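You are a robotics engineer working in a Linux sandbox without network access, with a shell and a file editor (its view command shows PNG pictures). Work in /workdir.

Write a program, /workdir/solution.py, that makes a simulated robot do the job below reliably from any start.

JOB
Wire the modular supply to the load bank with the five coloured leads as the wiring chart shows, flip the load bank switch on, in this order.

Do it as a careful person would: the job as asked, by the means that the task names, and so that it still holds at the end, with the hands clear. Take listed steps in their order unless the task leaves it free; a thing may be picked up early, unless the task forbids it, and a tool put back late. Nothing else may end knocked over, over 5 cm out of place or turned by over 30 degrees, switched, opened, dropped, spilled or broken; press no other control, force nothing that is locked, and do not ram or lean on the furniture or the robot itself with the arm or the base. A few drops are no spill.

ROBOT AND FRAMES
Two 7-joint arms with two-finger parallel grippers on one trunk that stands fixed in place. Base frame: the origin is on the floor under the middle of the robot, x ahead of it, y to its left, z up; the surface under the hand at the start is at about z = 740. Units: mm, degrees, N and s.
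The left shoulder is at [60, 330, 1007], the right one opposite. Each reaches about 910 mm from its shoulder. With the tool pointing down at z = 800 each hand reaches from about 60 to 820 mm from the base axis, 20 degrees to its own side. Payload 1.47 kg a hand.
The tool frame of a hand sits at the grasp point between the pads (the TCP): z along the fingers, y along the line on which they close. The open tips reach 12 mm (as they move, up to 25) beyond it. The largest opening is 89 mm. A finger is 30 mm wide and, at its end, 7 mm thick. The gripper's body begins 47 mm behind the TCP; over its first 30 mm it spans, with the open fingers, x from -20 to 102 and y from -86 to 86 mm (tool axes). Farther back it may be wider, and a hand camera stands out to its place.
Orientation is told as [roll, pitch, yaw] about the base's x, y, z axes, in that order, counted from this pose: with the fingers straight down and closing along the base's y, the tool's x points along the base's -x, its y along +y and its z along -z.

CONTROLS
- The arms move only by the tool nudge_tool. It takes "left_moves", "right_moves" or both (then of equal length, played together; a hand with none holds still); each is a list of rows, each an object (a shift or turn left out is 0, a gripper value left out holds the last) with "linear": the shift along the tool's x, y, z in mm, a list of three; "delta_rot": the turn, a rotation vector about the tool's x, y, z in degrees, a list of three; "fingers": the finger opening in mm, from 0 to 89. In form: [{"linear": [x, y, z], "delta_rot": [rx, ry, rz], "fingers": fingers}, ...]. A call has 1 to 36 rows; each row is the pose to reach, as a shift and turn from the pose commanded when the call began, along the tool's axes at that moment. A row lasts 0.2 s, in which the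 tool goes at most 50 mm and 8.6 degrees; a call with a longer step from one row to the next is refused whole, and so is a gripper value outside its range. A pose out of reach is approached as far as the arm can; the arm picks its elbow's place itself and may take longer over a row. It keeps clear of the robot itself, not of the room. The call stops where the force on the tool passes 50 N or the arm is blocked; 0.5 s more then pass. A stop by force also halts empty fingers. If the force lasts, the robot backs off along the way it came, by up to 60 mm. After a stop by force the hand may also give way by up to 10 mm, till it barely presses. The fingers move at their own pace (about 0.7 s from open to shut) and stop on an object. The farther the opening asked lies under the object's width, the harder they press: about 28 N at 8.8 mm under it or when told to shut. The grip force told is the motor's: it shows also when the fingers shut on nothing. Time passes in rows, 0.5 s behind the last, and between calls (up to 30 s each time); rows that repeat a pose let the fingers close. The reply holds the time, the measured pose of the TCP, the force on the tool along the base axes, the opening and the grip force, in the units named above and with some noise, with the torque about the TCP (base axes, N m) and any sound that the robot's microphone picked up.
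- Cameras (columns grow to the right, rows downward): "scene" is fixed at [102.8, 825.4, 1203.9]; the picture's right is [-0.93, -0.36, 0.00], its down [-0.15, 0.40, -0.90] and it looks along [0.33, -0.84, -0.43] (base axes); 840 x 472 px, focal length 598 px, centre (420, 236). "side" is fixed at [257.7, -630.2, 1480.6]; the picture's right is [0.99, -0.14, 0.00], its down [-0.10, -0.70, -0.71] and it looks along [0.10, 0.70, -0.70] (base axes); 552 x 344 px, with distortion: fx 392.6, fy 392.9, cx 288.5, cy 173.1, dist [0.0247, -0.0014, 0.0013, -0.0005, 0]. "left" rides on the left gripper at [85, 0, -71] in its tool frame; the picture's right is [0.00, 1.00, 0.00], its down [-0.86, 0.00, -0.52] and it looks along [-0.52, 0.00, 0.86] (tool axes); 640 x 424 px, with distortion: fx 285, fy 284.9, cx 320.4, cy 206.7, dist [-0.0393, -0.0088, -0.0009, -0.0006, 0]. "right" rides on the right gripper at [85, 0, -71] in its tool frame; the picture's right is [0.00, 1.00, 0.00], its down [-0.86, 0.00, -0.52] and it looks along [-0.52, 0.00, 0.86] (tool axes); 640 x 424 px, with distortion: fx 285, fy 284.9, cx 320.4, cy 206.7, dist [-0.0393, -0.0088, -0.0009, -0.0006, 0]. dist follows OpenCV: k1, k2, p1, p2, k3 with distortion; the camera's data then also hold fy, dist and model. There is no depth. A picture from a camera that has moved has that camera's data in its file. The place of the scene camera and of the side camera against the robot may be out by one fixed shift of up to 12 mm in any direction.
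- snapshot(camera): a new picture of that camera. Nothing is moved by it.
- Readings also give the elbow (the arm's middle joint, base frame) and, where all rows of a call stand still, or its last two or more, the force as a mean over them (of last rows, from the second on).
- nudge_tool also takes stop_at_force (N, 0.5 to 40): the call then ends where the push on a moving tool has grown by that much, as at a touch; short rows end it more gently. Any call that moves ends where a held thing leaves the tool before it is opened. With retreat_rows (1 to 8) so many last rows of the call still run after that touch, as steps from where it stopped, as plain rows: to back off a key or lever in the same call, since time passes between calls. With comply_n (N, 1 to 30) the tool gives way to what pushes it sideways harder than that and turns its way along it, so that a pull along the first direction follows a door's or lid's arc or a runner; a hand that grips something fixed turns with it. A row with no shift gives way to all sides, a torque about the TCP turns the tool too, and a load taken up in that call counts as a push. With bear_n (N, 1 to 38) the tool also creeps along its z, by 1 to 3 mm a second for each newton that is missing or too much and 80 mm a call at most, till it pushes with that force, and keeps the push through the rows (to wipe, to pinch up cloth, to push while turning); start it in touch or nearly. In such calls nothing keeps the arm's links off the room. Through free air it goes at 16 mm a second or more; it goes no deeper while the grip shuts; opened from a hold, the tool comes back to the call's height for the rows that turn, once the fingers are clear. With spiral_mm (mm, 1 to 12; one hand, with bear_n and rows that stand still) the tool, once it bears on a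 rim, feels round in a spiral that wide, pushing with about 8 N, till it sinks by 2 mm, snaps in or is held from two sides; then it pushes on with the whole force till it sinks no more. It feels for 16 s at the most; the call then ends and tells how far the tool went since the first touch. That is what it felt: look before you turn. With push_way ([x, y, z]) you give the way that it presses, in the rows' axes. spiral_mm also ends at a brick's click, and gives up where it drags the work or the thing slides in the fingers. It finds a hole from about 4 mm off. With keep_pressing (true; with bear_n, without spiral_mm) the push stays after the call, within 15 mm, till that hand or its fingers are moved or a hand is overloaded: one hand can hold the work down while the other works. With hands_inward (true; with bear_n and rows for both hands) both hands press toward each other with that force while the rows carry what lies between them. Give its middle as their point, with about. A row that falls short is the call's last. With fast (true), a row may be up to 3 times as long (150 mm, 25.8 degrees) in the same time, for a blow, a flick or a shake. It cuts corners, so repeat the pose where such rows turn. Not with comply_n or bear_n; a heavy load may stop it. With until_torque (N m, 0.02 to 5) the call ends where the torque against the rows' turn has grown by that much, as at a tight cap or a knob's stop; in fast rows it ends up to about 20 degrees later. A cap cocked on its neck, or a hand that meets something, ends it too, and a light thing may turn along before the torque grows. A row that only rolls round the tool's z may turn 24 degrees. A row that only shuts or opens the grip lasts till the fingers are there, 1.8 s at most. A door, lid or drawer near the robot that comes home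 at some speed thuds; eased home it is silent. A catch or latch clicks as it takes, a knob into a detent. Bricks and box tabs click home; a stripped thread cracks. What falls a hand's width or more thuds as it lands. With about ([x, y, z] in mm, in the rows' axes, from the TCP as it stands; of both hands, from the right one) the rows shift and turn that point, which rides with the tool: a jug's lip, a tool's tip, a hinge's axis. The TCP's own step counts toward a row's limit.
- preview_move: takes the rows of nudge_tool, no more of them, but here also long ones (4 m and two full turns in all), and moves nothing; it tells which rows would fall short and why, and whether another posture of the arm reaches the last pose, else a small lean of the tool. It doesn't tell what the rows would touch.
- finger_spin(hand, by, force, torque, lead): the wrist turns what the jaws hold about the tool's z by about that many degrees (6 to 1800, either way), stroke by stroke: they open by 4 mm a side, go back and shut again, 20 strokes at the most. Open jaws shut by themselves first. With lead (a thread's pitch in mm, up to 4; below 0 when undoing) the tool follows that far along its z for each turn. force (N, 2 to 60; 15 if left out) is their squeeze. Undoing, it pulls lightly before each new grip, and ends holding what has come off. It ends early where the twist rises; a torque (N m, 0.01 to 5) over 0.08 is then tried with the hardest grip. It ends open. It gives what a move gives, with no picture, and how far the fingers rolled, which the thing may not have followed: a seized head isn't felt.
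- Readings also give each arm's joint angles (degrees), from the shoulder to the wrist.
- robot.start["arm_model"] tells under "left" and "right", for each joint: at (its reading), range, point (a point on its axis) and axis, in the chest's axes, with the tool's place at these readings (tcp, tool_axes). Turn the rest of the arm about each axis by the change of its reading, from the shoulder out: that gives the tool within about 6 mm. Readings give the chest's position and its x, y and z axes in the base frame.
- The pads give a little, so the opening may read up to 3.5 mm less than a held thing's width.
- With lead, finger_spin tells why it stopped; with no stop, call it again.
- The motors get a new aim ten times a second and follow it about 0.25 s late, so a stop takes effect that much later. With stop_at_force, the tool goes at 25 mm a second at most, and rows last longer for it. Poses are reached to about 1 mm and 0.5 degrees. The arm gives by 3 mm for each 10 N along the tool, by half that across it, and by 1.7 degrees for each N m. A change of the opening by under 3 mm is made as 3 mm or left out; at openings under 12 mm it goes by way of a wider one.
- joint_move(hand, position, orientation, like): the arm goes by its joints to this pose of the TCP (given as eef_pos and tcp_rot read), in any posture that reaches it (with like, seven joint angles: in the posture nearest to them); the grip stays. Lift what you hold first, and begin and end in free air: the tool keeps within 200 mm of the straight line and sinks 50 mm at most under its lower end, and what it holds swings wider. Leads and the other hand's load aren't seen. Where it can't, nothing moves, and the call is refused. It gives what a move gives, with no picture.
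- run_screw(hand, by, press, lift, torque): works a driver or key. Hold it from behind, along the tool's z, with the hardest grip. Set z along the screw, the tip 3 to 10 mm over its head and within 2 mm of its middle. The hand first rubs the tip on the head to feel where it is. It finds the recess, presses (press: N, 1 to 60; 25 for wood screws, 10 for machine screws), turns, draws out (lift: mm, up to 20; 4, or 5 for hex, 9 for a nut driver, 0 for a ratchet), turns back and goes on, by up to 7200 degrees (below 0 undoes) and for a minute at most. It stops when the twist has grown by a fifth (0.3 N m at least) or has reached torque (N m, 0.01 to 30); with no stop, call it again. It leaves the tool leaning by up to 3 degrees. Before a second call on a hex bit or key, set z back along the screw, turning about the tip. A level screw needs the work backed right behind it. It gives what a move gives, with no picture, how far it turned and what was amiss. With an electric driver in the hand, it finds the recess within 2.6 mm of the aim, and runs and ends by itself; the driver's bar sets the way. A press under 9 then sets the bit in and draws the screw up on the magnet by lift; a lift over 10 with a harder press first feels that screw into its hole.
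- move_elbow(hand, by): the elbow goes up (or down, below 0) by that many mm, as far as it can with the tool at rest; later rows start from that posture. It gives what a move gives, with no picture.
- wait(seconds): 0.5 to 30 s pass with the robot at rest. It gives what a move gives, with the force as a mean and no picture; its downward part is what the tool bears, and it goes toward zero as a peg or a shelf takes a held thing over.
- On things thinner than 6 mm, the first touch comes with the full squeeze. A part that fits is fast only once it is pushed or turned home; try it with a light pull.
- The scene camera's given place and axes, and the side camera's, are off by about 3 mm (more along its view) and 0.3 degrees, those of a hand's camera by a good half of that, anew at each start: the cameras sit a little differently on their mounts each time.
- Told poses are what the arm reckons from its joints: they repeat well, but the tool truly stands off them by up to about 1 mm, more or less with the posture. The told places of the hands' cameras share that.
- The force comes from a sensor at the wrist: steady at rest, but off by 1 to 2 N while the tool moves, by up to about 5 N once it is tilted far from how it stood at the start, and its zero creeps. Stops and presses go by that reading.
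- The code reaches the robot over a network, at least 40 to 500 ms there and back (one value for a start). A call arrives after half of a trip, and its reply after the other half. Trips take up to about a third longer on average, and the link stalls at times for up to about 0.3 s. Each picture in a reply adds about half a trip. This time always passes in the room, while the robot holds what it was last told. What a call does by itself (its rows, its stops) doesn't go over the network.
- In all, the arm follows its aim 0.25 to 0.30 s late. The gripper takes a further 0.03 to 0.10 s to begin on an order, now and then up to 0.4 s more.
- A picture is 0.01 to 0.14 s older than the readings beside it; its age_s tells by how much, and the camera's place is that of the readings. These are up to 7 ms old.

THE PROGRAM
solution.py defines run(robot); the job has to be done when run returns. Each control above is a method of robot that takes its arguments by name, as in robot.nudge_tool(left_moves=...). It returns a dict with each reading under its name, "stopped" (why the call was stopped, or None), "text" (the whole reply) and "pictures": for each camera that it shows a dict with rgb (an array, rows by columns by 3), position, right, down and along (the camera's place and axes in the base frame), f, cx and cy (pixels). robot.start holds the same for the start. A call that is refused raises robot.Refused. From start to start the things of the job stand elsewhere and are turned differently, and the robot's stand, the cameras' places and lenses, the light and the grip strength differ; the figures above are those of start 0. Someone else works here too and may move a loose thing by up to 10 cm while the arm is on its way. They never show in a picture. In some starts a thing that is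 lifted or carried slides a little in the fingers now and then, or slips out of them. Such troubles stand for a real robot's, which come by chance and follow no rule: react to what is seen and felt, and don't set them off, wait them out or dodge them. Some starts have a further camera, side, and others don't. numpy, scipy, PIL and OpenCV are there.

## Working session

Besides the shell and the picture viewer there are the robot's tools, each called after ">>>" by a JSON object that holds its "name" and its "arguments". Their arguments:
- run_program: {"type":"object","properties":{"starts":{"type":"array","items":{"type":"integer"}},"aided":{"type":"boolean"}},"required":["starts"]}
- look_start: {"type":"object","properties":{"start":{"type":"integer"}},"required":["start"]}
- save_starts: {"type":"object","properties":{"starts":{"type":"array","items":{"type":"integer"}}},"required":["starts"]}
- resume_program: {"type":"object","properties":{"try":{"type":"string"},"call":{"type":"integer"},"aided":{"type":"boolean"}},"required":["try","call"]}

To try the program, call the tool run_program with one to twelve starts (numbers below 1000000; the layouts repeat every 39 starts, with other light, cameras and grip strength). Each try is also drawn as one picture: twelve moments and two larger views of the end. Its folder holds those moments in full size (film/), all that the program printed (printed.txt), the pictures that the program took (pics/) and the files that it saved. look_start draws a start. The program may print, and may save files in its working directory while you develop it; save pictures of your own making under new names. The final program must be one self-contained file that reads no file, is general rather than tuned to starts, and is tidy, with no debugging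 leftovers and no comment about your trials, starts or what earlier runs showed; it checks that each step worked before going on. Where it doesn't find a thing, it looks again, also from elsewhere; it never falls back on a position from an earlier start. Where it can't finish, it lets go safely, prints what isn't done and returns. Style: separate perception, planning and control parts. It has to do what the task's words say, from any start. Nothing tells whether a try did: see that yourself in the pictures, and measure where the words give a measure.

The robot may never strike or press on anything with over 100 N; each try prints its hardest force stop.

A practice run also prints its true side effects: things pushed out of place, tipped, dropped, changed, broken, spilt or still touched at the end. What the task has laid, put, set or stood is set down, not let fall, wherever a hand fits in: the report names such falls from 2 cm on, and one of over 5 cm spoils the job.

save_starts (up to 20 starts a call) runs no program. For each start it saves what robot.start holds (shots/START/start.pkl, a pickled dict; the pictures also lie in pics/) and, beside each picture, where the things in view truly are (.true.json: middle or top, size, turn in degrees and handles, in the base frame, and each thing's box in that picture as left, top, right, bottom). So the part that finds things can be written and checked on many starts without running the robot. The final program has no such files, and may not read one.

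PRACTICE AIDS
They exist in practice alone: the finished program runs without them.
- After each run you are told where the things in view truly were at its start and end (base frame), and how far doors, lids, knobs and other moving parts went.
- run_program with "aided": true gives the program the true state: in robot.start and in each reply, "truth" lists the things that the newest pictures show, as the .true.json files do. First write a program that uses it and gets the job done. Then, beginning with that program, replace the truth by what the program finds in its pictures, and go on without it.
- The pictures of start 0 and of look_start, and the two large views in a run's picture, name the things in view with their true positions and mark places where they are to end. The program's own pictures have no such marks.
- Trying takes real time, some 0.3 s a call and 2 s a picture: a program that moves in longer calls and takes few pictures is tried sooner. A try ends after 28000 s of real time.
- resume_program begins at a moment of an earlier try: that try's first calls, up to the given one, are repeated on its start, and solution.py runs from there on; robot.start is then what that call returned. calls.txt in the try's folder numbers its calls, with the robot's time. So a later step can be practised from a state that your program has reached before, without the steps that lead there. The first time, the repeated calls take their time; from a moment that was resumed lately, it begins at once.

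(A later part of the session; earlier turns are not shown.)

View /workdir/v/a.png

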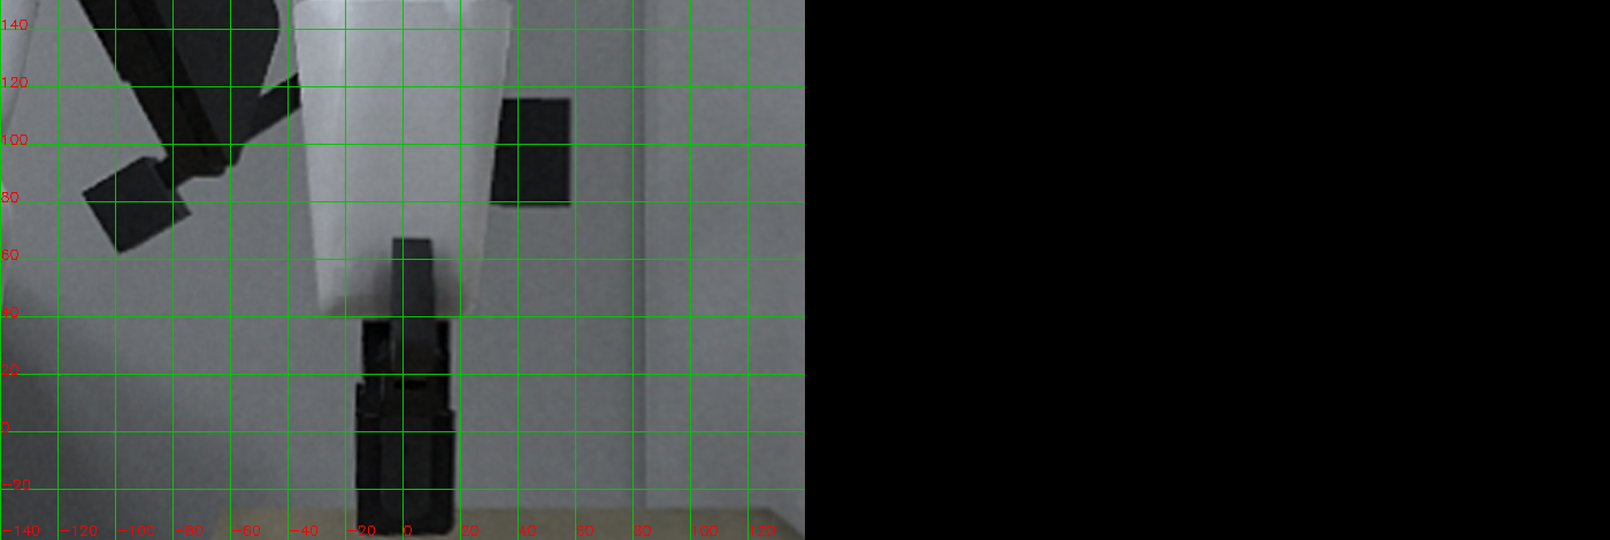

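```bash
cd /workdir && wc -l src/*.py && cat build.py && cat dev/debug.py && cat src/a_head.py
```

```text
  160 src/a_head.py
  449 src/b_perception.py
  240 src/c_planning.py
  168 src/d_control.py
  315 src/e_job.py
 1332 total
import sys,glob
parts=sorted(glob.glob('src/[a-e]_*.py'))
s=''.join(open(p).read() for p in parts).rstrip()+'\n'
open('dev/sol.py','w').write(s)
for extra in sys.argv[1:]:
    if extra!='final': s+='\n\n'+open(extra).read()
if len(sys.argv)>1: open('solution.py','w').write(s)
import pickle, sys, time, traceback
np.set_printoptions(precision=1, suppress=True, linewidth=220)
_LOG = open('log.txt', 'w'); _S = {'n': 0, 'rig': None, 'truth': [], 'calls': 0}
def log(*a):
    print(*a, file=_LOG, flush=True)
def _who():
    names = [f.name for f in traceback.extract_stack() if f.name not in ('_who', '_look', '_move', 'go', 'shift', 'travel', 'wrapper', '<dictcomp>', '<listcomp>', 'look_with_both')]
    return names[-1]
_look0, _move0 = Rig.look, Rig.move
def _look(self, hand):
    p = _look0(self, hand); _S['rig'] = self
    lens = {k: v for k, v in p.lens.items() if k != 'rgb'}
    T = self.reply.get('truth') or []
    T = [dict(t, centre=(np.array(t['centre']) - self.origin) @ turn(self.yaw)) for t in T if 'centre' in t]
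    _S['truth'] = T
    with open('data.pkl', 'ab') as f:
        pickle.dump(dict(png=cv2.imencode('.png', p.lens['rgb'])[1], lens=lens, position=p.position, axes=p.axes, tool=p.tool, width=self.width(hand),
                         chroma=p.table_chroma, cam=hand, tag=_who(), truth=T), f)
    log('  PIC', _S['n'], _who(), hand); _S['n'] += 1
    return p
def _move(self, paths, fingers=None, guard=None, hold=0):
    ok = _move0(self, paths, fingers, guard, hold)
    for h in paths:
        log('    mv', f"{self.reply['clock']:.1f}", _who(), h, np.array(paths[h][-1]), 'err', self.tool(h) - paths[h][-1], 'F', self.force(h), 'w', self.width(h), 'J7', self.reply[h + '_joint angles'][6], self.heard, (self.reply['stopped'] or '')[:70])
    return ok
Rig.look, Rig.move = _look, _move
def _fmt(v):
    if isinstance(v, Grasp): return f"<{v.end.colour} {v.kind} {v.hand} {v.tool} cost {v.cost:.2f} along {v.along}>"
    if isinstance(v, Plug): return f"<plug {v.centre} h {v.heading:.1f} p {v.pitch:.1f} s {v.score:.2f}>"
    if isinstance(v, (list, tuple)): return '[' + ', '.join(map(_fmt, v)) + ']'
    if isinstance(v, float): return f"{v:.2f}"
    if isinstance(v, (np.ndarray, str, int, bool, dict, set, type(None), np.bool_)): return str(v)[:260]
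    return '.'
def _true(colour, near):
    T = [t for t in _S['truth'] if t['name'] == colour + ' lead plug']
    if not T: return ''
    t = min(T, key=lambda t: np.linalg.norm(t['centre'] - near))
    return f"TRUE {t['centre']} h {t['yaw'] + 90} tilt {t['tilt']} z {t['foot_top_z']}"
def _wrap(owner, name, extra=None):
    f = owner[name] if isinstance(owner, dict) else getattr(owner, name)
    def wrapper(*a, **k):
        r = f(*a, **k); log(name.upper(), _fmt(r), extra(r, *a) if extra else ''); return r
    if isinstance(owner, dict): owner[name] = wrapper
    else: setattr(owner, name, staticmethod(wrapper) if isinstance(owner.__dict__[name], staticmethod) else wrapper)
G = globals()
for _n in ('camera_offset', 'find_boxes', 'socket_shift', 'read_chart', 'tow_shift', 'resting_place', 'knob_place', 'push_home', 'cord_in_view'): _wrap(G, _n)
_wrap(G, 'next_colour', lambda r, ends, loops, on, sb: f"{on} " + ' '.join(f"{c[0]}:{e.place[:2].round()}{'' if e.plug else '?'}" for c in ends for e in ends[c]))
_wrap(G, 'plug_in_view', lambda r, p, c, near: _true(c, near))
_wrap(G, 'plug_in_hand', lambda r, p, c, *a: f"{c} tool {p.tool} " + _true(c, p.tool[:3]))
_wrap(G, 'seat_gap', lambda r, p, c, s: f"{c} {s} " + _true(c, s))
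_wrap(Job, 'choose_grasps'); _wrap(Job, 'take', lambda r, j, g: _fmt(g)); _wrap(Job, 'insert', lambda r, j, c, h: f"{c} {h}")
_wrap(Job, 'correct', lambda r, g, p: _fmt(g.end.plug) + ' ' + _true(g.end.colour, g.tool[:3]))
_wrap(Job, 'find_sockets', lambda r, j: '') if False else None
_run0 = run
def run(robot):
    t = time.time()
    try: _run0(robot)
    except Exception: log(traceback.format_exc()); raise
    finally: log('END', _S['rig'].reply['clock'], 'real', time.time() - t, 'cpu', time.process_time(), 'origin', _S['rig'].origin, _S['rig'].yaw)
"""Wire the modular supply to the load bank as the chart shows, then switch the bank on.

Parts: equipment and geometry, perception, planning, control, and the job itself.
Units are mm, degrees and N. Once the two boxes are found, everything is told in the bench
frame: its origin is on the table, midway between the boxes in the plane of their front faces,
with x into the boxes, y to the left and z up. A pose is [x, y, z, lean, pitch, yaw].
The left hand serves the supply and the right hand the load bank.
"""
import functools
import itertools
from dataclasses import dataclass

import cv2
import numpy as np
from scipy import ndimage, optimize, sparse
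from scipy.spatial import cKDTree
from scipy.spatial.transform import Rotation

# ======================================================================================
# Equipment and geometry
# ======================================================================================

HANDS = ("left", "right")
SIDE = {"left": 1, "right": -1}
COLOURS = ("red", "orange", "yellow", "blue", "white")
TABLE_HEIGHT = 740.0

# Blocks are given by their lowest and highest corner.
BOXES = {"left": ((0, 40, 0), (150, 210, 86)), "right": ((0, -210, 0), (150, -40, 86))}
KNOB_TRACK = ((33, -145, 86), (47, -105, 101))
CHART = ((98, -215, 86), (215, 215, 330))
CHART_FOOT, CHART_TILT = np.array([107.0, 0.0, 100.0]), 22.5
CHART_ROWS, CHART_TILE_Y = (157.5, 123.8, 90.2, 56.5, 23.0), 147.5
SOCKETS = {hand: np.array([(0.0, 125 * SIDE[hand] + 60 - 30 * k, 40.0) for k in range(5)])
           for hand in HANDS}
SOCKET_HALF_SIZE = {"left": (7.4, 5.6), "right": (6.2, 4.3)}
KNOB_OFF, KNOB_ON = np.array([40.0, -113.0, 93.0]), np.array([40.0, -137.0, 93.0])

# A plug is told by the centre of its coloured body; its black nose points along its own x.
BODY_HALF, NOSE_TIP, BOOT_END = np.array([12.0, 8.4, 7.0]), 21.0, -21.0
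CORD_RADIUS, CORD_LENGTH, CORD_STEP = 2.6, 425.0, 4.0

# The fingertips' outline in the tool frame, fully open: the edges that the camera sees.
FINGER_EDGES = np.array([[(-16.4, 45.5, -11.2), (-16.4, 45.5, 9.8)],
                         [(-12.4, 45.5, 12.8), (8.6, 45.5, 12.8)],
                         [(13.6, 47.5, 12.7), (13.6, 51.0, 12.7)],
                         [(13.6, 53.3, 10.8), (13.6, 53.3, 5.8)]])
OPEN, TIP_REACH = 89.0, 25.0

# A plug is held by its upper half, so that the fingers pass between plugs already seated:
# the TCP is then this far behind its centre and above its axis.
GRIP_BACK, GRIP_RISE = 7.0, 24.3


def pose(position, yaw=0.0, pitch=0.0, lean=0.0):
    return np.array([*position, lean, pitch, yaw], float)


def moved(start, shift):
    return start + np.array([*shift, 0, 0, 0], float)


def turn(yaw, pitch=0.0, roll=0.0):
    return Rotation.from_euler("xyz", [roll, pitch, yaw], degrees=True).as_matrix()


def tool_axes(tool):
    return turn(tool[5], tool[4], tool[3]) * [-1, 1, -1]


def direction(heading):
    return np.array([np.cos(np.radians(heading)), np.sin(np.radians(heading)), 0.0])


def heading_of(vector):
    return np.degrees(np.arctan2(vector[1], vector[0]))


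def wrapped(angle, around=0.0):
    return (angle - around + 180) % 360 - 180 + around


def grid(xs, ys, zs):
    return np.stack(np.meshgrid(xs, ys, zs, indexing="ij"), -1).reshape(-1, 3).astype(float)


def corners(block):
    return grid(*zip(*block))


def distance_to_blocks(points, blocks):
    gaps = [np.maximum(np.subtract(low, points), np.subtract(points, high)) for low, high in blocks]
    return np.min([np.linalg.norm(np.maximum(gap, 0), axis=-1) + np.minimum(gap.max(-1), 0)
                   for gap in gaps], 0)


def finger_blocks(opening):
    """Both fingers with their links, as blocks in the tool frame."""
    inner = opening / 2
    tip = TIP_REACH - 13 * max(0.0, (opening - 30) / 59) ** 2
    blocks = [((-15, inner, tip - 42), (15, inner + 7, tip)),
              ((-8, inner, tip - 42), (8, inner + 13, tip - 8))]
    for rise, reach in ((31, 19), (41, 28), (49, 39), (57, 53 - 0.12 * opening)):
        blocks.append(((-11, inner + 4, -65), (11, inner + reach, tip - rise)))
    return blocks + [((lo[0], -hi[1], lo[2]), (hi[0], -lo[1], hi[2])) for lo, hi in blocks]


def hand_blocks(opening):
    """Fingers, palm, camera and wrist housing, as blocks in the tool frame."""
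    return finger_blocks(opening) + [((-26, -52, -60), (26, 52, -45)),
                                     ((-38, -52, -130), (38, 52, -60)),
                                     ((38, -22, -110), (112, 22, -58)),
                                     ((-60, -30, -130), (-38, 30, -78))]


def resampled(line, spacing):
    lengths = np.r_[0, np.cumsum(np.linalg.norm(np.diff(line, axis=0), axis=1))]
    marks = np.arange(0, lengths[-1] + spacing, spacing)
    return np.stack([np.interp(marks, lengths, column) for column in line.T], 1)


def climb(score, start, steps, halvings=4):
    """Pattern search for the highest score; a step of 0 keeps that parameter fixed."""
    best, steps = np.array(start, float), np.array(steps, float)
    top = score(best)
    for _ in range(halvings):
        for _ in range(8):
            before = top
            for axis in np.flatnonzero(steps):
                for sign in (1, -1):
                    trial = best.copy()
                    trial[axis] += sign * steps[axis]
                    value = score(trial)
                    if value > top:
                        best, top = trial, value
                        break
            if top == before:
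                break
        steps /= 2
    return best, top


@dataclass
class Plug:
    centre: np.ndarray
    heading: float
    pitch: float = 0.0
    score: float = 0.0

    def at(self, along):
        """The point on the plug's axis that far from its centre toward the nose."""
        return self.centre + along * turn(self.heading, self.pitch)[:, 0]


@dataclass
class Lead:
    """What a look over the table shows of one lead; the cord runs from end 0 to end 1."""
    cord: np.ndarray
    plugs: list
```

```bash
cd /workdir && cat src/b_perception.py
```

```text
# ======================================================================================
# Perception
# ======================================================================================

# Pixel labels; those of the leads' colours are their indices in COLOURS.
RED, ORANGE, YELLOW, BLUE, WHITE, TABLE, DARK, GREY, HIDDEN = range(9)
HUES = {RED: (-17, 40), ORANGE: (-62, -17), YELLOW: (-110, -62), BLUE: (100, 160)}
PLUG_SEEN = 0.45


class Picture:
    """A hand camera's picture, with the camera's and the tool's place."""

    def __init__(self, shot, position, axes, tool, opening, table_chroma=None):
        self.lens, self.position, self.axes, self.tool = shot, position, axes, tool
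        self.rgb = cv2.GaussianBlur(shot["rgb"].astype(np.float32), (0, 0), 0.7)
        self.grey = self.rgb.mean(2)
        logs = np.log(self.rgb + 4)
        self.chroma = logs[..., [0, 2]] - logs[..., [1]]
        self.hidden = self.outline([self.from_tool(corners(block))
                                    for block in finger_blocks(opening)], margin=2)
        self.hidden[-22:] = True
        self.table_chroma = self._table_chroma() if table_chroma is None else table_chroma
        self.labels = self._labels()
        value = self.rgb.max(2) + 1
        self.dimness = np.clip((0.65 - value / cv2.dilate(value, np.ones((7, 7)))) / 0.2, -1, 1)

    def from_tool(self, points):
        return self.tool[:3] + points @ tool_axes(self.tool).T

    def project(self, points):
        local = (points - self.position) @ self.axes.T
        depth = np.maximum(local[..., 2], 1.0)
        x, y = local[..., 0] / depth, local[..., 1] / depth
        k1, k2, p1, p2, k3 = self.lens["dist"]
        r2 = np.minimum(x * x + y * y, 2.5)
        gain = 1 + r2 * (k1 + r2 * (k2 + r2 * k3))
        near = r2 < 2.5
        u = x * gain + near * (2 * p1 * x * y + p2 * (r2 + 2 * x * x))
        v = y * gain + near * (2 * p2 * x * y + p1 * (r2 + 2 * y * y))
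        return np.stack([u * self.lens["f"] + self.lens["cx"],
                         v * self.lens["fy"] + self.lens["cy"]], -1)

    def sample(self, image, points):
        u, v = np.moveaxis(self.project(points), -1, 0)
        return ndimage.map_coordinates(image, [v, u], order=1, mode="nearest")

    def labels_at(self, points, labels=None):
        u, v = np.moveaxis(np.rint(self.project(points)).astype(int), -1, 0)
        height, width = self.labels.shape
        found = (self.labels if labels is None else labels)[v.clip(0, height - 1), u.clip(0, width - 1)]
        return np.where((u >= 0) & (u < width) & (v >= 0) & (v < height), found, HIDDEN)

    def outline(self, solids, margin=0):
        """Mask of the pixels that these convex solids cover."""
        mask = np.zeros(self.grey.shape, np.uint8)
        for solid in solids:
            pixels = np.rint(self.project(solid).clip(-9999, 9999)).astype(np.int32)
            cv2.fillConvexPoly(mask, cv2.convexHull(pixels), 1)
        return cv2.dilate(mask, np.ones((2 * margin + 1,) * 2, np.uint8)) > 0

    def _table_chroma(self):
        """The commonest warm, pale colour: the camera's cast is measured against it."""
        warmth = -self.chroma[..., 1]
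        pale = ~self.hidden & (self.grey > 50) & (warmth < 0.5) & (abs(self.chroma[..., 0]) < 0.3)
        warm = pale & (warmth >= np.percentile(warmth[pale], 60))
        return np.median(self.chroma[warm], 0)

    def _labels(self):
        u, v = np.moveaxis(self.chroma - self.table_chroma, -1, 0)
        strength, hue = np.hypot(u, v), np.degrees(np.arctan2(v, u))
        coolness = 0.92 * v - 0.4 * u
        plain = ((strength < 0.05) & ~self.hidden).astype(np.float32)
        usual = np.median(self.grey[plain > 0]) if plain.any() else 120.0
        spread = lambda image: cv2.blur(cv2.blur(image, (31, 31)), (31, 31))
        light = self.grey / ((spread(self.grey * plain) + 0.02 * usual) / (spread(plain) + 0.02))

        labels = np.where(coolness > 0.055, GREY, TABLE).astype(np.uint8)
        labels[(coolness > 0.095) & (light > 0.55)] = WHITE
        labels[light < 0.5] = DARK
        vivid = (strength > 0.3) & (strength * (self.rgb.max(2) + 4) > 20)
        for label, (low, high) in HUES.items():
            labels[vivid & (hue >= low) & (hue < high)] = label
        near_blue = ndimage.binary_dilation(labels == BLUE, iterations=3)
        labels[(labels == WHITE) & near_blue & (light < 1.15)] = GREY
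        labels[self.hidden] = HIDDEN
        return labels


def camera_offset(pictures):
    """How far the camera truly sits from its told place, in tool axes, judged by the fingers.

    The pictures are taken with the fingers fully open, each before another background.
    """
    picture = pictures[0]
    brightest = np.max([other.grey for other in pictures], 0)
    counts = (10, 8, 4, 4)
    half = np.concatenate([np.linspace(*edge, n) for edge, n in zip(FINGER_EDGES, counts)])
    half_way = np.repeat(FINGER_EDGES[:, 1] - FINGER_EDGES[:, 0], counts, 0)
    points, ways = (np.concatenate([a, a * [1, -1, 1]]) for a in (half, half_way))
    middles = np.sign(points) * [0, 48, 0]
    seen = lambda at, offset: picture.project(picture.from_tool(at - offset))

    offset = np.zeros(3)
    for reach in (14, 4, 2.5):
        pixels = seen(points, offset)
        normals = (seen(points + 0.01 * ways, offset) - pixels)[:, ::-1] * [-1, 1]
        normals *= np.sign(((pixels - seen(middles, offset)) * normals).sum(1))[:, None]
        normals /= np.linalg.norm(normals, axis=1, keepdims=True)
        steps = np.arange(-reach, reach, 0.1)
        probes = pixels[:, None] + steps[:, None] * normals[:, None]
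        slopes = np.gradient(ndimage.map_coordinates(brightest, probes.T[::-1]).T, 0.1, axis=1)
        edges, weights = steps[slopes.argmax(1)], np.clip(slopes.max(1) / 15, 0, 1)
        # The fourth unknown is the bias that blur gives to all edges alike.
        misfit = lambda v: weights * (((seen(points, v[:3]) - pixels) * normals).sum(1) + v[3] - edges)
        offset = optimize.least_squares(misfit, [*offset, 0], loss="cauchy", f_scale=0.4).x[:3]
    return offset


def find_boxes(pictures):
    """The bench frame as [x, y, yaw] in the base frame, or None if the boxes aren't seen."""
    ys = np.linspace(46, 204, 6)
    box = np.concatenate([grid([28, 55], ys, [86]), grid([0], ys, [22, 53, 80])])
    around = np.concatenate([grid([-8, -30], np.linspace(-200, 200, 11), [0]),
                             grid([0], [-225, -25, 0, 25, 225], [0])])
    parts = ((box, {DARK: 1}), (box * [1, -1, 1], {GREY: 1, WHITE: 1}),
             (around, {TABLE: 1, RED: 0, ORANGE: 0, YELLOW: 0, BLUE: 0}))

    def scores(origins, yaw):
        total = 0
        for points, worth in parts:
            table = np.array([worth.get(label, -1) for label in range(HIDDEN)] + [0])
            placed = origins[:, None] + points @ turn(yaw).T
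            total = total + np.mean([table[p.labels_at(placed)].mean(1) for p in pictures], 0)
        return total / len(parts)

    origins = grid(np.arange(380, 720, 12), np.arange(-220, 300, 12), [TABLE_HEIGHT])
    yaws = np.arange(-20, 21, 5)
    coarse = np.array([scores(origins, yaw) for yaw in yaws])
    row, column = np.unravel_index(coarse.argmax(), coarse.shape)
    best, score = climb(lambda v: scores(np.array([[*v[:2], TABLE_HEIGHT]]), v[2])[0],
                        [*origins[column, :2], yaws[row]], [6, 6, 2], halvings=2)
    return best if score > 0.45 else None


def socket_shift(pictures, hand):
    """How far that box's row of sockets lies from its expected place, or None if not seen."""
    def rings(grow):
        y, z = np.add(SOCKET_HALF_SIZE[hand], grow)
        ring = np.concatenate([grid([0], np.linspace(-y, y, 7), [-z, z]),
                               grid([0], [-y, y], np.linspace(-z, z, 5))])
        return (SOCKETS[hand][:, None] + ring).reshape(-1, 3)

    inner, outer = rings(0), rings(2)
    images = [np.log(picture.grey + 10) for picture in pictures]

    def contrast(shifts):
        shifts = np.reshape(shifts, (-1, 1, 3))
        return SIDE[hand] * np.mean([(p.sample(image, inner + shifts) - p.sample(image, outer + shifts)).mean(1)
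                                     for p, image in zip(pictures, images)], 0)

    trials = grid(np.arange(-14, 15, 2), np.arange(-14, 15, 2), np.arange(-6, 7, 2))
    rough = trials[contrast(trials).argmax()]
    fit = optimize.minimize(lambda shift: -contrast(shift)[0], rough, method="Nelder-Mead",
                            options={"initial_simplex": rough + np.vstack([np.zeros(3), np.eye(3)]),
                                     "xatol": 0.02, "fatol": 1.0})
    return fit.x if -fit.fun > 0.12 else None


def read_glyph(picture, centre, up, half_height, light_ink):
    """The character printed round that point, centred and scaled, as a unit vector."""
    steps = np.linspace(-half_height, half_height, 48)
    points = centre - steps[:, None, None] * up - steps[None, :, None] * np.array([0, 1.0, 0])
    ink = picture.sample(picture.grey, points) * (1 if light_ink else -1)
    low, high = np.percentile(ink, [30, 97])
    ink = np.clip((ink - low) / max(high - low, 1), 0, 1).astype(np.float32)
    blobs, _ = ndimage.label(ink > 0.45)
    rows, columns = np.nonzero(blobs == 1 + np.bincount(blobs[10:-10, 10:-10].ravel(), minlength=2)[1:].argmax())
    if len(rows) == 0:
        return np.zeros(256)
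    size = int(np.ptp(rows)) + 3
    middle = ((columns.min() + columns.max()) / 2, (rows.min() + rows.max()) / 2)
    glyph = cv2.resize(cv2.getRectSubPix(ink, (size, size), middle), (16, 16), interpolation=cv2.INTER_AREA)
    glyph = cv2.GaussianBlur(glyph, (0, 0), 0.7).ravel()
    glyph -= glyph.mean()
    return glyph / max(np.linalg.norm(glyph), 1e-6)


def read_label(picture, socket, hand):
    return read_glyph(picture, socket + [0, 0, 27], np.array([0, 0, 1.0]), 12, light_ink=hand == "left")


def read_chart(chart, labels):
    """For each colour, the index of its socket on either box; None if the chart is unclear.

    The characters on the chart are matched with those printed over the sockets.
    """
    up = turn(0, CHART_TILT)[:, 2]
    rows = CHART_FOOT + np.outer(CHART_ROWS, up)
    tiles = (rows[:, None] + [(0, CHART_TILE_Y, 0), (0, -CHART_TILE_Y, 0)]).reshape(-1, 1, 3)
    rim = grid([0], [-18, -15, 15, 18], [-12, 0, 12]) @ turn(0, CHART_TILT).T
    gaps = grid([0], [-15, 0, 15], [-16.8, 16.8]) @ turn(0, CHART_TILT).T
    gaps = np.concatenate([gaps, grid([0], [-23.5, 23.5], [-12, 12]) @ turn(0, CHART_TILT).T])
    fit = lambda shift: (chart.sample(chart.grey, tiles + gaps + shift).mean()
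                         - chart.sample(chart.grey, tiles + rim + shift).mean())
    trials = grid([0], np.arange(-16, 17, 2), np.arange(-12, 13, 2)) @ turn(0, CHART_TILT).T
    rows = rows + climb(fit, max(trials, key=fit), [2, 1, 1], halvings=2)[0]

    places = {}
    for hand in HANDS:
        on_chart = [read_glyph(chart, row + [0, SIDE[hand] * CHART_TILE_Y, 0], up, 13.5, True) for row in rows]
        likeness = np.array(on_chart) @ np.array(labels[hand]).T
        _, places[hand] = optimize.linear_sum_assignment(-likeness)
        if likeness[range(5), places[hand]].min() < 0.55:
            return None

    bar = grid([0], np.r_[-110:-60:5, 65:115:5], [-3, 0, 3]) @ turn(0, CHART_TILT).T
    shares = np.array([np.bincount(chart.labels_at(row + bar), minlength=9)[:5] / len(bar) for row in rows])
    _, colours = optimize.linear_sum_assignment(-shares)
    if np.sort(shares[range(5), colours])[1] < 0.5:
        return None
    return {COLOURS[colour]: {hand: int(places[hand][row]) for hand in HANDS}
            for row, colour in enumerate(colours)}


def _round_part(back, front, back_radius, front_radius):
    angles = np.arange(8) * np.pi / 4
    return np.array([(x, radius * np.cos(a), radius * np.sin(a))
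                     for x, radius in ((back, back_radius), (front, front_radius)) for a in angles])


class PlugMatcher:
    """Scores how well a plug of one colour, in some pose near a point, explains the pictures."""

    # Stub of cord, boot, body and nose, from back to front.
    PARTS = (_round_part(BOOT_END - 10, BOOT_END, CORD_RADIUS, CORD_RADIUS),
             _round_part(BOOT_END, -BODY_HALF[0], 3.2, 5.0),
             corners((-BODY_HALF, BODY_HALF)),
             corners(((BODY_HALF[0], -6.2, -4.4), (NOSE_TIP, 6.2, 4.4))))
    POINTS = np.concatenate(PARTS)
    STARTS = np.cumsum([len(part) for part in PARTS])[:-1]
    SPANS = np.array([(part[:, 0].min(), part[:, 0].max()) for part in PARTS])
    SIZE, REACH = 160, 52.0

    def __init__(self, pictures, colour, near, parts=(0, 1, 2, 3)):
        self.parts = parts
        self.views = [self._view(picture, COLOURS.index(colour), near) for picture in pictures]

    def _view(self, picture, label, near):
        """An enlarged cut-out, as evidence for the lead's colour and for black."""
        labels = picture.labels
        unknown = ((labels <= WHITE) & (labels != label)) | (labels == HIDDEN)
        coloured = np.where(labels == label, 1.0, unknown - 1.0)
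        black = np.where(labels == DARK, 1.0, np.where(unknown, 0.0, picture.dimness))
        black[picture.outline([corners(BOXES["left"])], 1) & (labels == DARK)] = 0
        on_bank = picture.outline([corners(BOXES["right"])], 1)
        if label == WHITE:
            coloured[on_bank & ((labels == WHITE) | (labels == GREY))] = 0
        middle, beside = picture.project(np.array([near, near + picture.axes[0]]))
        zoom = self.SIZE / (2 * self.REACH * np.linalg.norm(beside - middle))
        shift = self.SIZE / 2 - zoom * middle
        cut = lambda image: cv2.warpAffine(image.astype(np.float32), np.c_[zoom * np.eye(2), shift],
                                           (self.SIZE, self.SIZE))
        return picture, zoom, shift, cut(coloured), cut(black)

    def score(self, values):
        """About 1 for a plug in full view at [x, y, z, heading, pitch], and below 0 for none."""
        axes = turn(values[3], values[4])
        points = values[:3] + self.POINTS @ axes.T
        total = 0.0
        for picture, zoom, shift, coloured, black in self.views:
            pixels = np.split(np.rint(16 * (zoom * picture.project(points) + shift)).astype(np.int32), self.STARTS)
            eye = (picture.position - values[:3]) @ axes[:, 0]
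            remoteness = np.maximum(self.SPANS[:, 0] - eye, eye - self.SPANS[:, 1])
            canvas = np.zeros((self.SIZE, self.SIZE), np.uint8)
            for part in sorted(self.parts, key=lambda k: -remoteness[k]):
                cv2.fillConvexPoly(canvas, cv2.convexHull(pixels[part]), 1 + part % 2, shift=4)
            total += coloured[canvas == 1].sum() + 1.5 * black[canvas == 2].sum()
        return total / len(self.views) / (800 * (self.SIZE / (2 * self.REACH)) ** 2)

    def refine(self, plug, steps):
        values, score = climb(self.score, [*plug.centre, plug.heading, plug.pitch], steps)
        return Plug(values[:3], values[3], values[4], score)

    def search(self, near):
        """The best plug lying level round that point, whichever way it heads."""
        headings = sorted(range(0, 360, 20), key=lambda h: -self.score(np.array([*near, h, 0])))
        rough = [climb(self.score, [*near, heading, 0], [4, 4, 0, 12, 0], halvings=2)
                 for heading in (headings[0], headings[0] + 180, headings[2])]
        values, _ = max(rough, key=lambda fit: fit[1])
        return self.refine(Plug(values[:3], values[3]), [1.5, 1.5, 0, 4, 0])


class TableMap:
    """The pixel labels of some pictures, laid out on the table."""

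    CELL = 2.0

    def __init__(self, pictures, low=(-520, -660), high=(100, 660), whole=True):
        self.pictures, self.low = pictures, np.array(low, float)
        xs, ys = (np.arange(a, b, self.CELL) for a, b in zip(low, high))
        points = grid(xs, ys, [4]).reshape(len(xs), len(ys), 3)
        self.labels = np.full(points.shape[:2], HIDDEN, np.uint8)
        nearest = np.full(points.shape[:2], np.inf)
        for picture in pictures:
            fixtures = picture.outline([corners(block) for block in (*BOXES.values(), CHART)], 2)
            labels = picture.labels_at(points, np.where(fixtures, HIDDEN, picture.labels))
            distance = np.linalg.norm(points - picture.position, axis=-1)
            better = (labels != HIDDEN) & (distance < nearest)
            self.labels[better], nearest[better] = labels[better], distance[better]
        self.top = self._table_top() if whole else np.ones(self.labels.shape, bool)

    def _table_top(self):
        blobs, _ = ndimage.label(ndimage.binary_opening(self.labels == TABLE, iterations=4))
        cells = np.argwhere((blobs > 0) & (np.bincount(blobs.ravel())[blobs] > 3000))
        top = np.zeros(blobs.shape, np.uint8)
        if len(cells):
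            cv2.fillConvexPoly(top, cv2.convexHull(cells[:, ::-1].astype(np.int32)), 1)
        return top > 0

    def places(self, cells):
        return self.low + self.CELL * np.asarray(cells)

    def read(self, image, places):
        cells = np.rint((np.asarray(places)[..., :2] - self.low) / self.CELL).astype(int)
        return image[tuple(np.moveaxis(cells.clip(0, np.array(image.shape) - 1), -1, 0))]

    def mask(self, colour):
        """The cells of that lead, without specks."""
        mask = (self.labels == COLOURS.index(colour)) & self.top
        blobs, _ = ndimage.label(mask, np.ones((3, 3)))
        return mask & (np.bincount(blobs.ravel())[blobs] >= 10)

    def loose_plugs(self, colour):
        """Plugs of that colour that lie on the table, the clearest first."""
        density = ndimage.gaussian_filter(self.mask(colour).astype(float), 5 / self.CELL)
        peaks = np.argwhere((density == ndimage.maximum_filter(density, 11)) & (density > 0.42))
        plugs = []
        for cell in sorted(peaks, key=lambda cell: -density[tuple(cell)])[:6]:
            near = np.array([*self.places(cell), BODY_HALF[2]])
            seeing = [p for p in self.pictures if p.labels_at(near) != HIDDEN]
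            if seeing:
                picture = min(seeing, key=lambda p: np.linalg.norm(p.position - near))
                plugs.append(PlugMatcher([picture], colour, near).search(near))
        distinct = []
        for plug in sorted(plugs, key=lambda plug: -plug.score):
            if plug.score > PLUG_SEEN and all(np.linalg.norm(plug.centre - other.centre) > 25 for other in distinct):
                distinct.append(plug)
        return distinct

    def trace(self, colour, start=None, end=None):
        """The cord as points on the table; an end that isn't given is the farthest one seen."""
        mask = self.mask(colour)
        regions, _ = ndimage.label(ndimage.distance_transform_edt(~mask) < 32 / self.CELL)
        if not mask.any():
            return None
        region = regions == np.bincount(regions[mask]).argmax()
        cells, own = np.argwhere(region), mask[region]
        costs = np.where(self.labels == TABLE, 20.0, 5.0)
        costs[mask] = 1 + 1 / ndimage.distance_transform_edt(mask)[mask]
        tree = cKDTree(self.places(cells))
        pairs = tree.query_pairs(1.5 * self.CELL, output_type="ndarray")
        lengths = np.linalg.norm(cells[pairs[:, 0]] - cells[pairs[:, 1]], axis=1)
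        graph = sparse.csr_matrix((lengths * costs[region][pairs].mean(1), pairs.T), (len(cells),) * 2)

        def walk(source):
            distance, previous = sparse.csgraph.dijkstra(graph, False, source, return_predecessors=True)
            return np.where(own, distance, -1).argmax(), previous

        first = walk(own.argmax())[0] if start is None else tree.query(start[:2])[1]
        farthest, previous = walk(first)
        path = [farthest if end is None else tree.query(end[:2])[1]]
        while path[-1] != first:
            path.append(previous[path[-1]])
        cord = ndimage.gaussian_filter1d(self.places(cells[path[::-1]]), 2.5, axis=0, mode="nearest")
        return resampled(cord, CORD_STEP)

    def lead(self, colour, seated):
        """That lead, or None; seated lists the sockets that already hold a plug of it."""
        plugs = [plug for plug in self.loose_plugs(colour)
                 if not any(np.linalg.norm((plug.centre - socket)[:2]) < 50 for socket in seated)]
        plugs = (plugs[:2 - len(seated)] + [None, None])[:2]
        ends = [plug.at(BOOT_END) for plug in plugs if plug] + [socket - [35, 0, 0] for socket in seated]
        cord = self.trace(colour, *ends)
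        if cord is None:
            return None
        if seated and not plugs[0]:
            cord = cord[::-1]
        return Lead(cord, plugs)

    def lies_on(self, leads):
        """Pairs (upper, lower) of colours: where two leads cross, the upper one stays in view."""
        lines = {}
        for colour, lead in leads.items():
            bodies = [np.linspace(plug.at(-12), plug.at(12), 25)[:, :2] for plug in lead.plugs if plug]
            line = np.concatenate([resampled(lead.cord, 1.0), *bodies])
            lines[colour] = line, self.read(self.labels, line) == COLOURS.index(colour)
        shown = {}
        for a, b in itertools.permutations(lines, 2):
            close = cKDTree(lines[b][0]).query(lines[a][0])[0] < 4
            if close.any():
                shown[a, b] = lines[a][1][close].mean()
        return {(a, b) for a, b in shown if shown[a, b] > shown[b, a] + 0.1}


def plug_in_view(picture, colour, near):
    """The plug of that colour that lies nearest that point in a close picture, or None."""
    local = TableMap([picture], near[:2] - 120, near[:2] + 120, whole=False)
    plugs = [plug for plug in local.loose_plugs(colour) if np.linalg.norm(plug.centre - near) < 45]
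    return (plugs[0] if plugs else None), local


def cord_in_view(picture, colour, near):
    """A point of that cord close to near and the cord's heading there, or None."""
    local = TableMap([picture], near[:2] - 60, near[:2] + 60, whole=False)
    places = local.places(np.argwhere(local.mask(colour)))
    gaps = np.linalg.norm(places - near[:2], axis=1)
    if len(places) == 0 or gaps.min() > 15:
        return None
    piece = places[np.linalg.norm(places - places[gaps.argmin()], axis=1) < 16]
    return piece.mean(0), heading_of(np.linalg.svd(piece - piece.mean(0))[2][0])


def plug_in_hand(picture, colour, back):
    """The held plug, if its centre is still about that far ahead of the TCP; else None."""
    expected = picture.from_tool(np.array([-back, 0, GRIP_RISE]))
    matcher = PlugMatcher([picture], colour, expected, parts=(1, 2, 3))
    rise = max(np.arange(-16, 17, 2), key=lambda dz: matcher.score(np.array([*expected + [0, 0, dz], picture.tool[5], 0])))
    plug = matcher.refine(Plug(expected + [0, 0, rise], picture.tool[5]), [0, 0, 1, 0, 0])
    return plug if plug.score > 0.3 else None


def seat_gap(picture, colour, socket):
    """How far that plug stands out of its seat in that socket; None if it isn't in it."""
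    home = socket - [BODY_HALF[0], 0, 0]
    matcher = PlugMatcher([picture], colour, home, parts=(1, 2))
    gap = max(np.arange(-3, 12), key=lambda gap: matcher.score(np.array([*home - [gap, 0, 0], 0, 0])))
    plug = matcher.refine(Plug(home - [gap, 0, 0], 0), [0.5, 1, 0, 0, 0])
    return (home[0] - plug.centre[0], plug.score) if plug.score > 0.1 else None


def knob_place(picture):
    """Where the switch's red knob stands on its track, or None."""
    top = grid([-4, 0, 4], np.arange(-5, 6), [6])
    places = np.linspace(KNOB_OFF + [0, 10, 0], KNOB_ON - [0, 10, 0], 45)
    redness = (picture.labels_at(places[:, None] + top) == RED).mean(1)
    return places[redness > 0.9 * redness.max()].mean(0) if redness.max() > 0.6 else None
```

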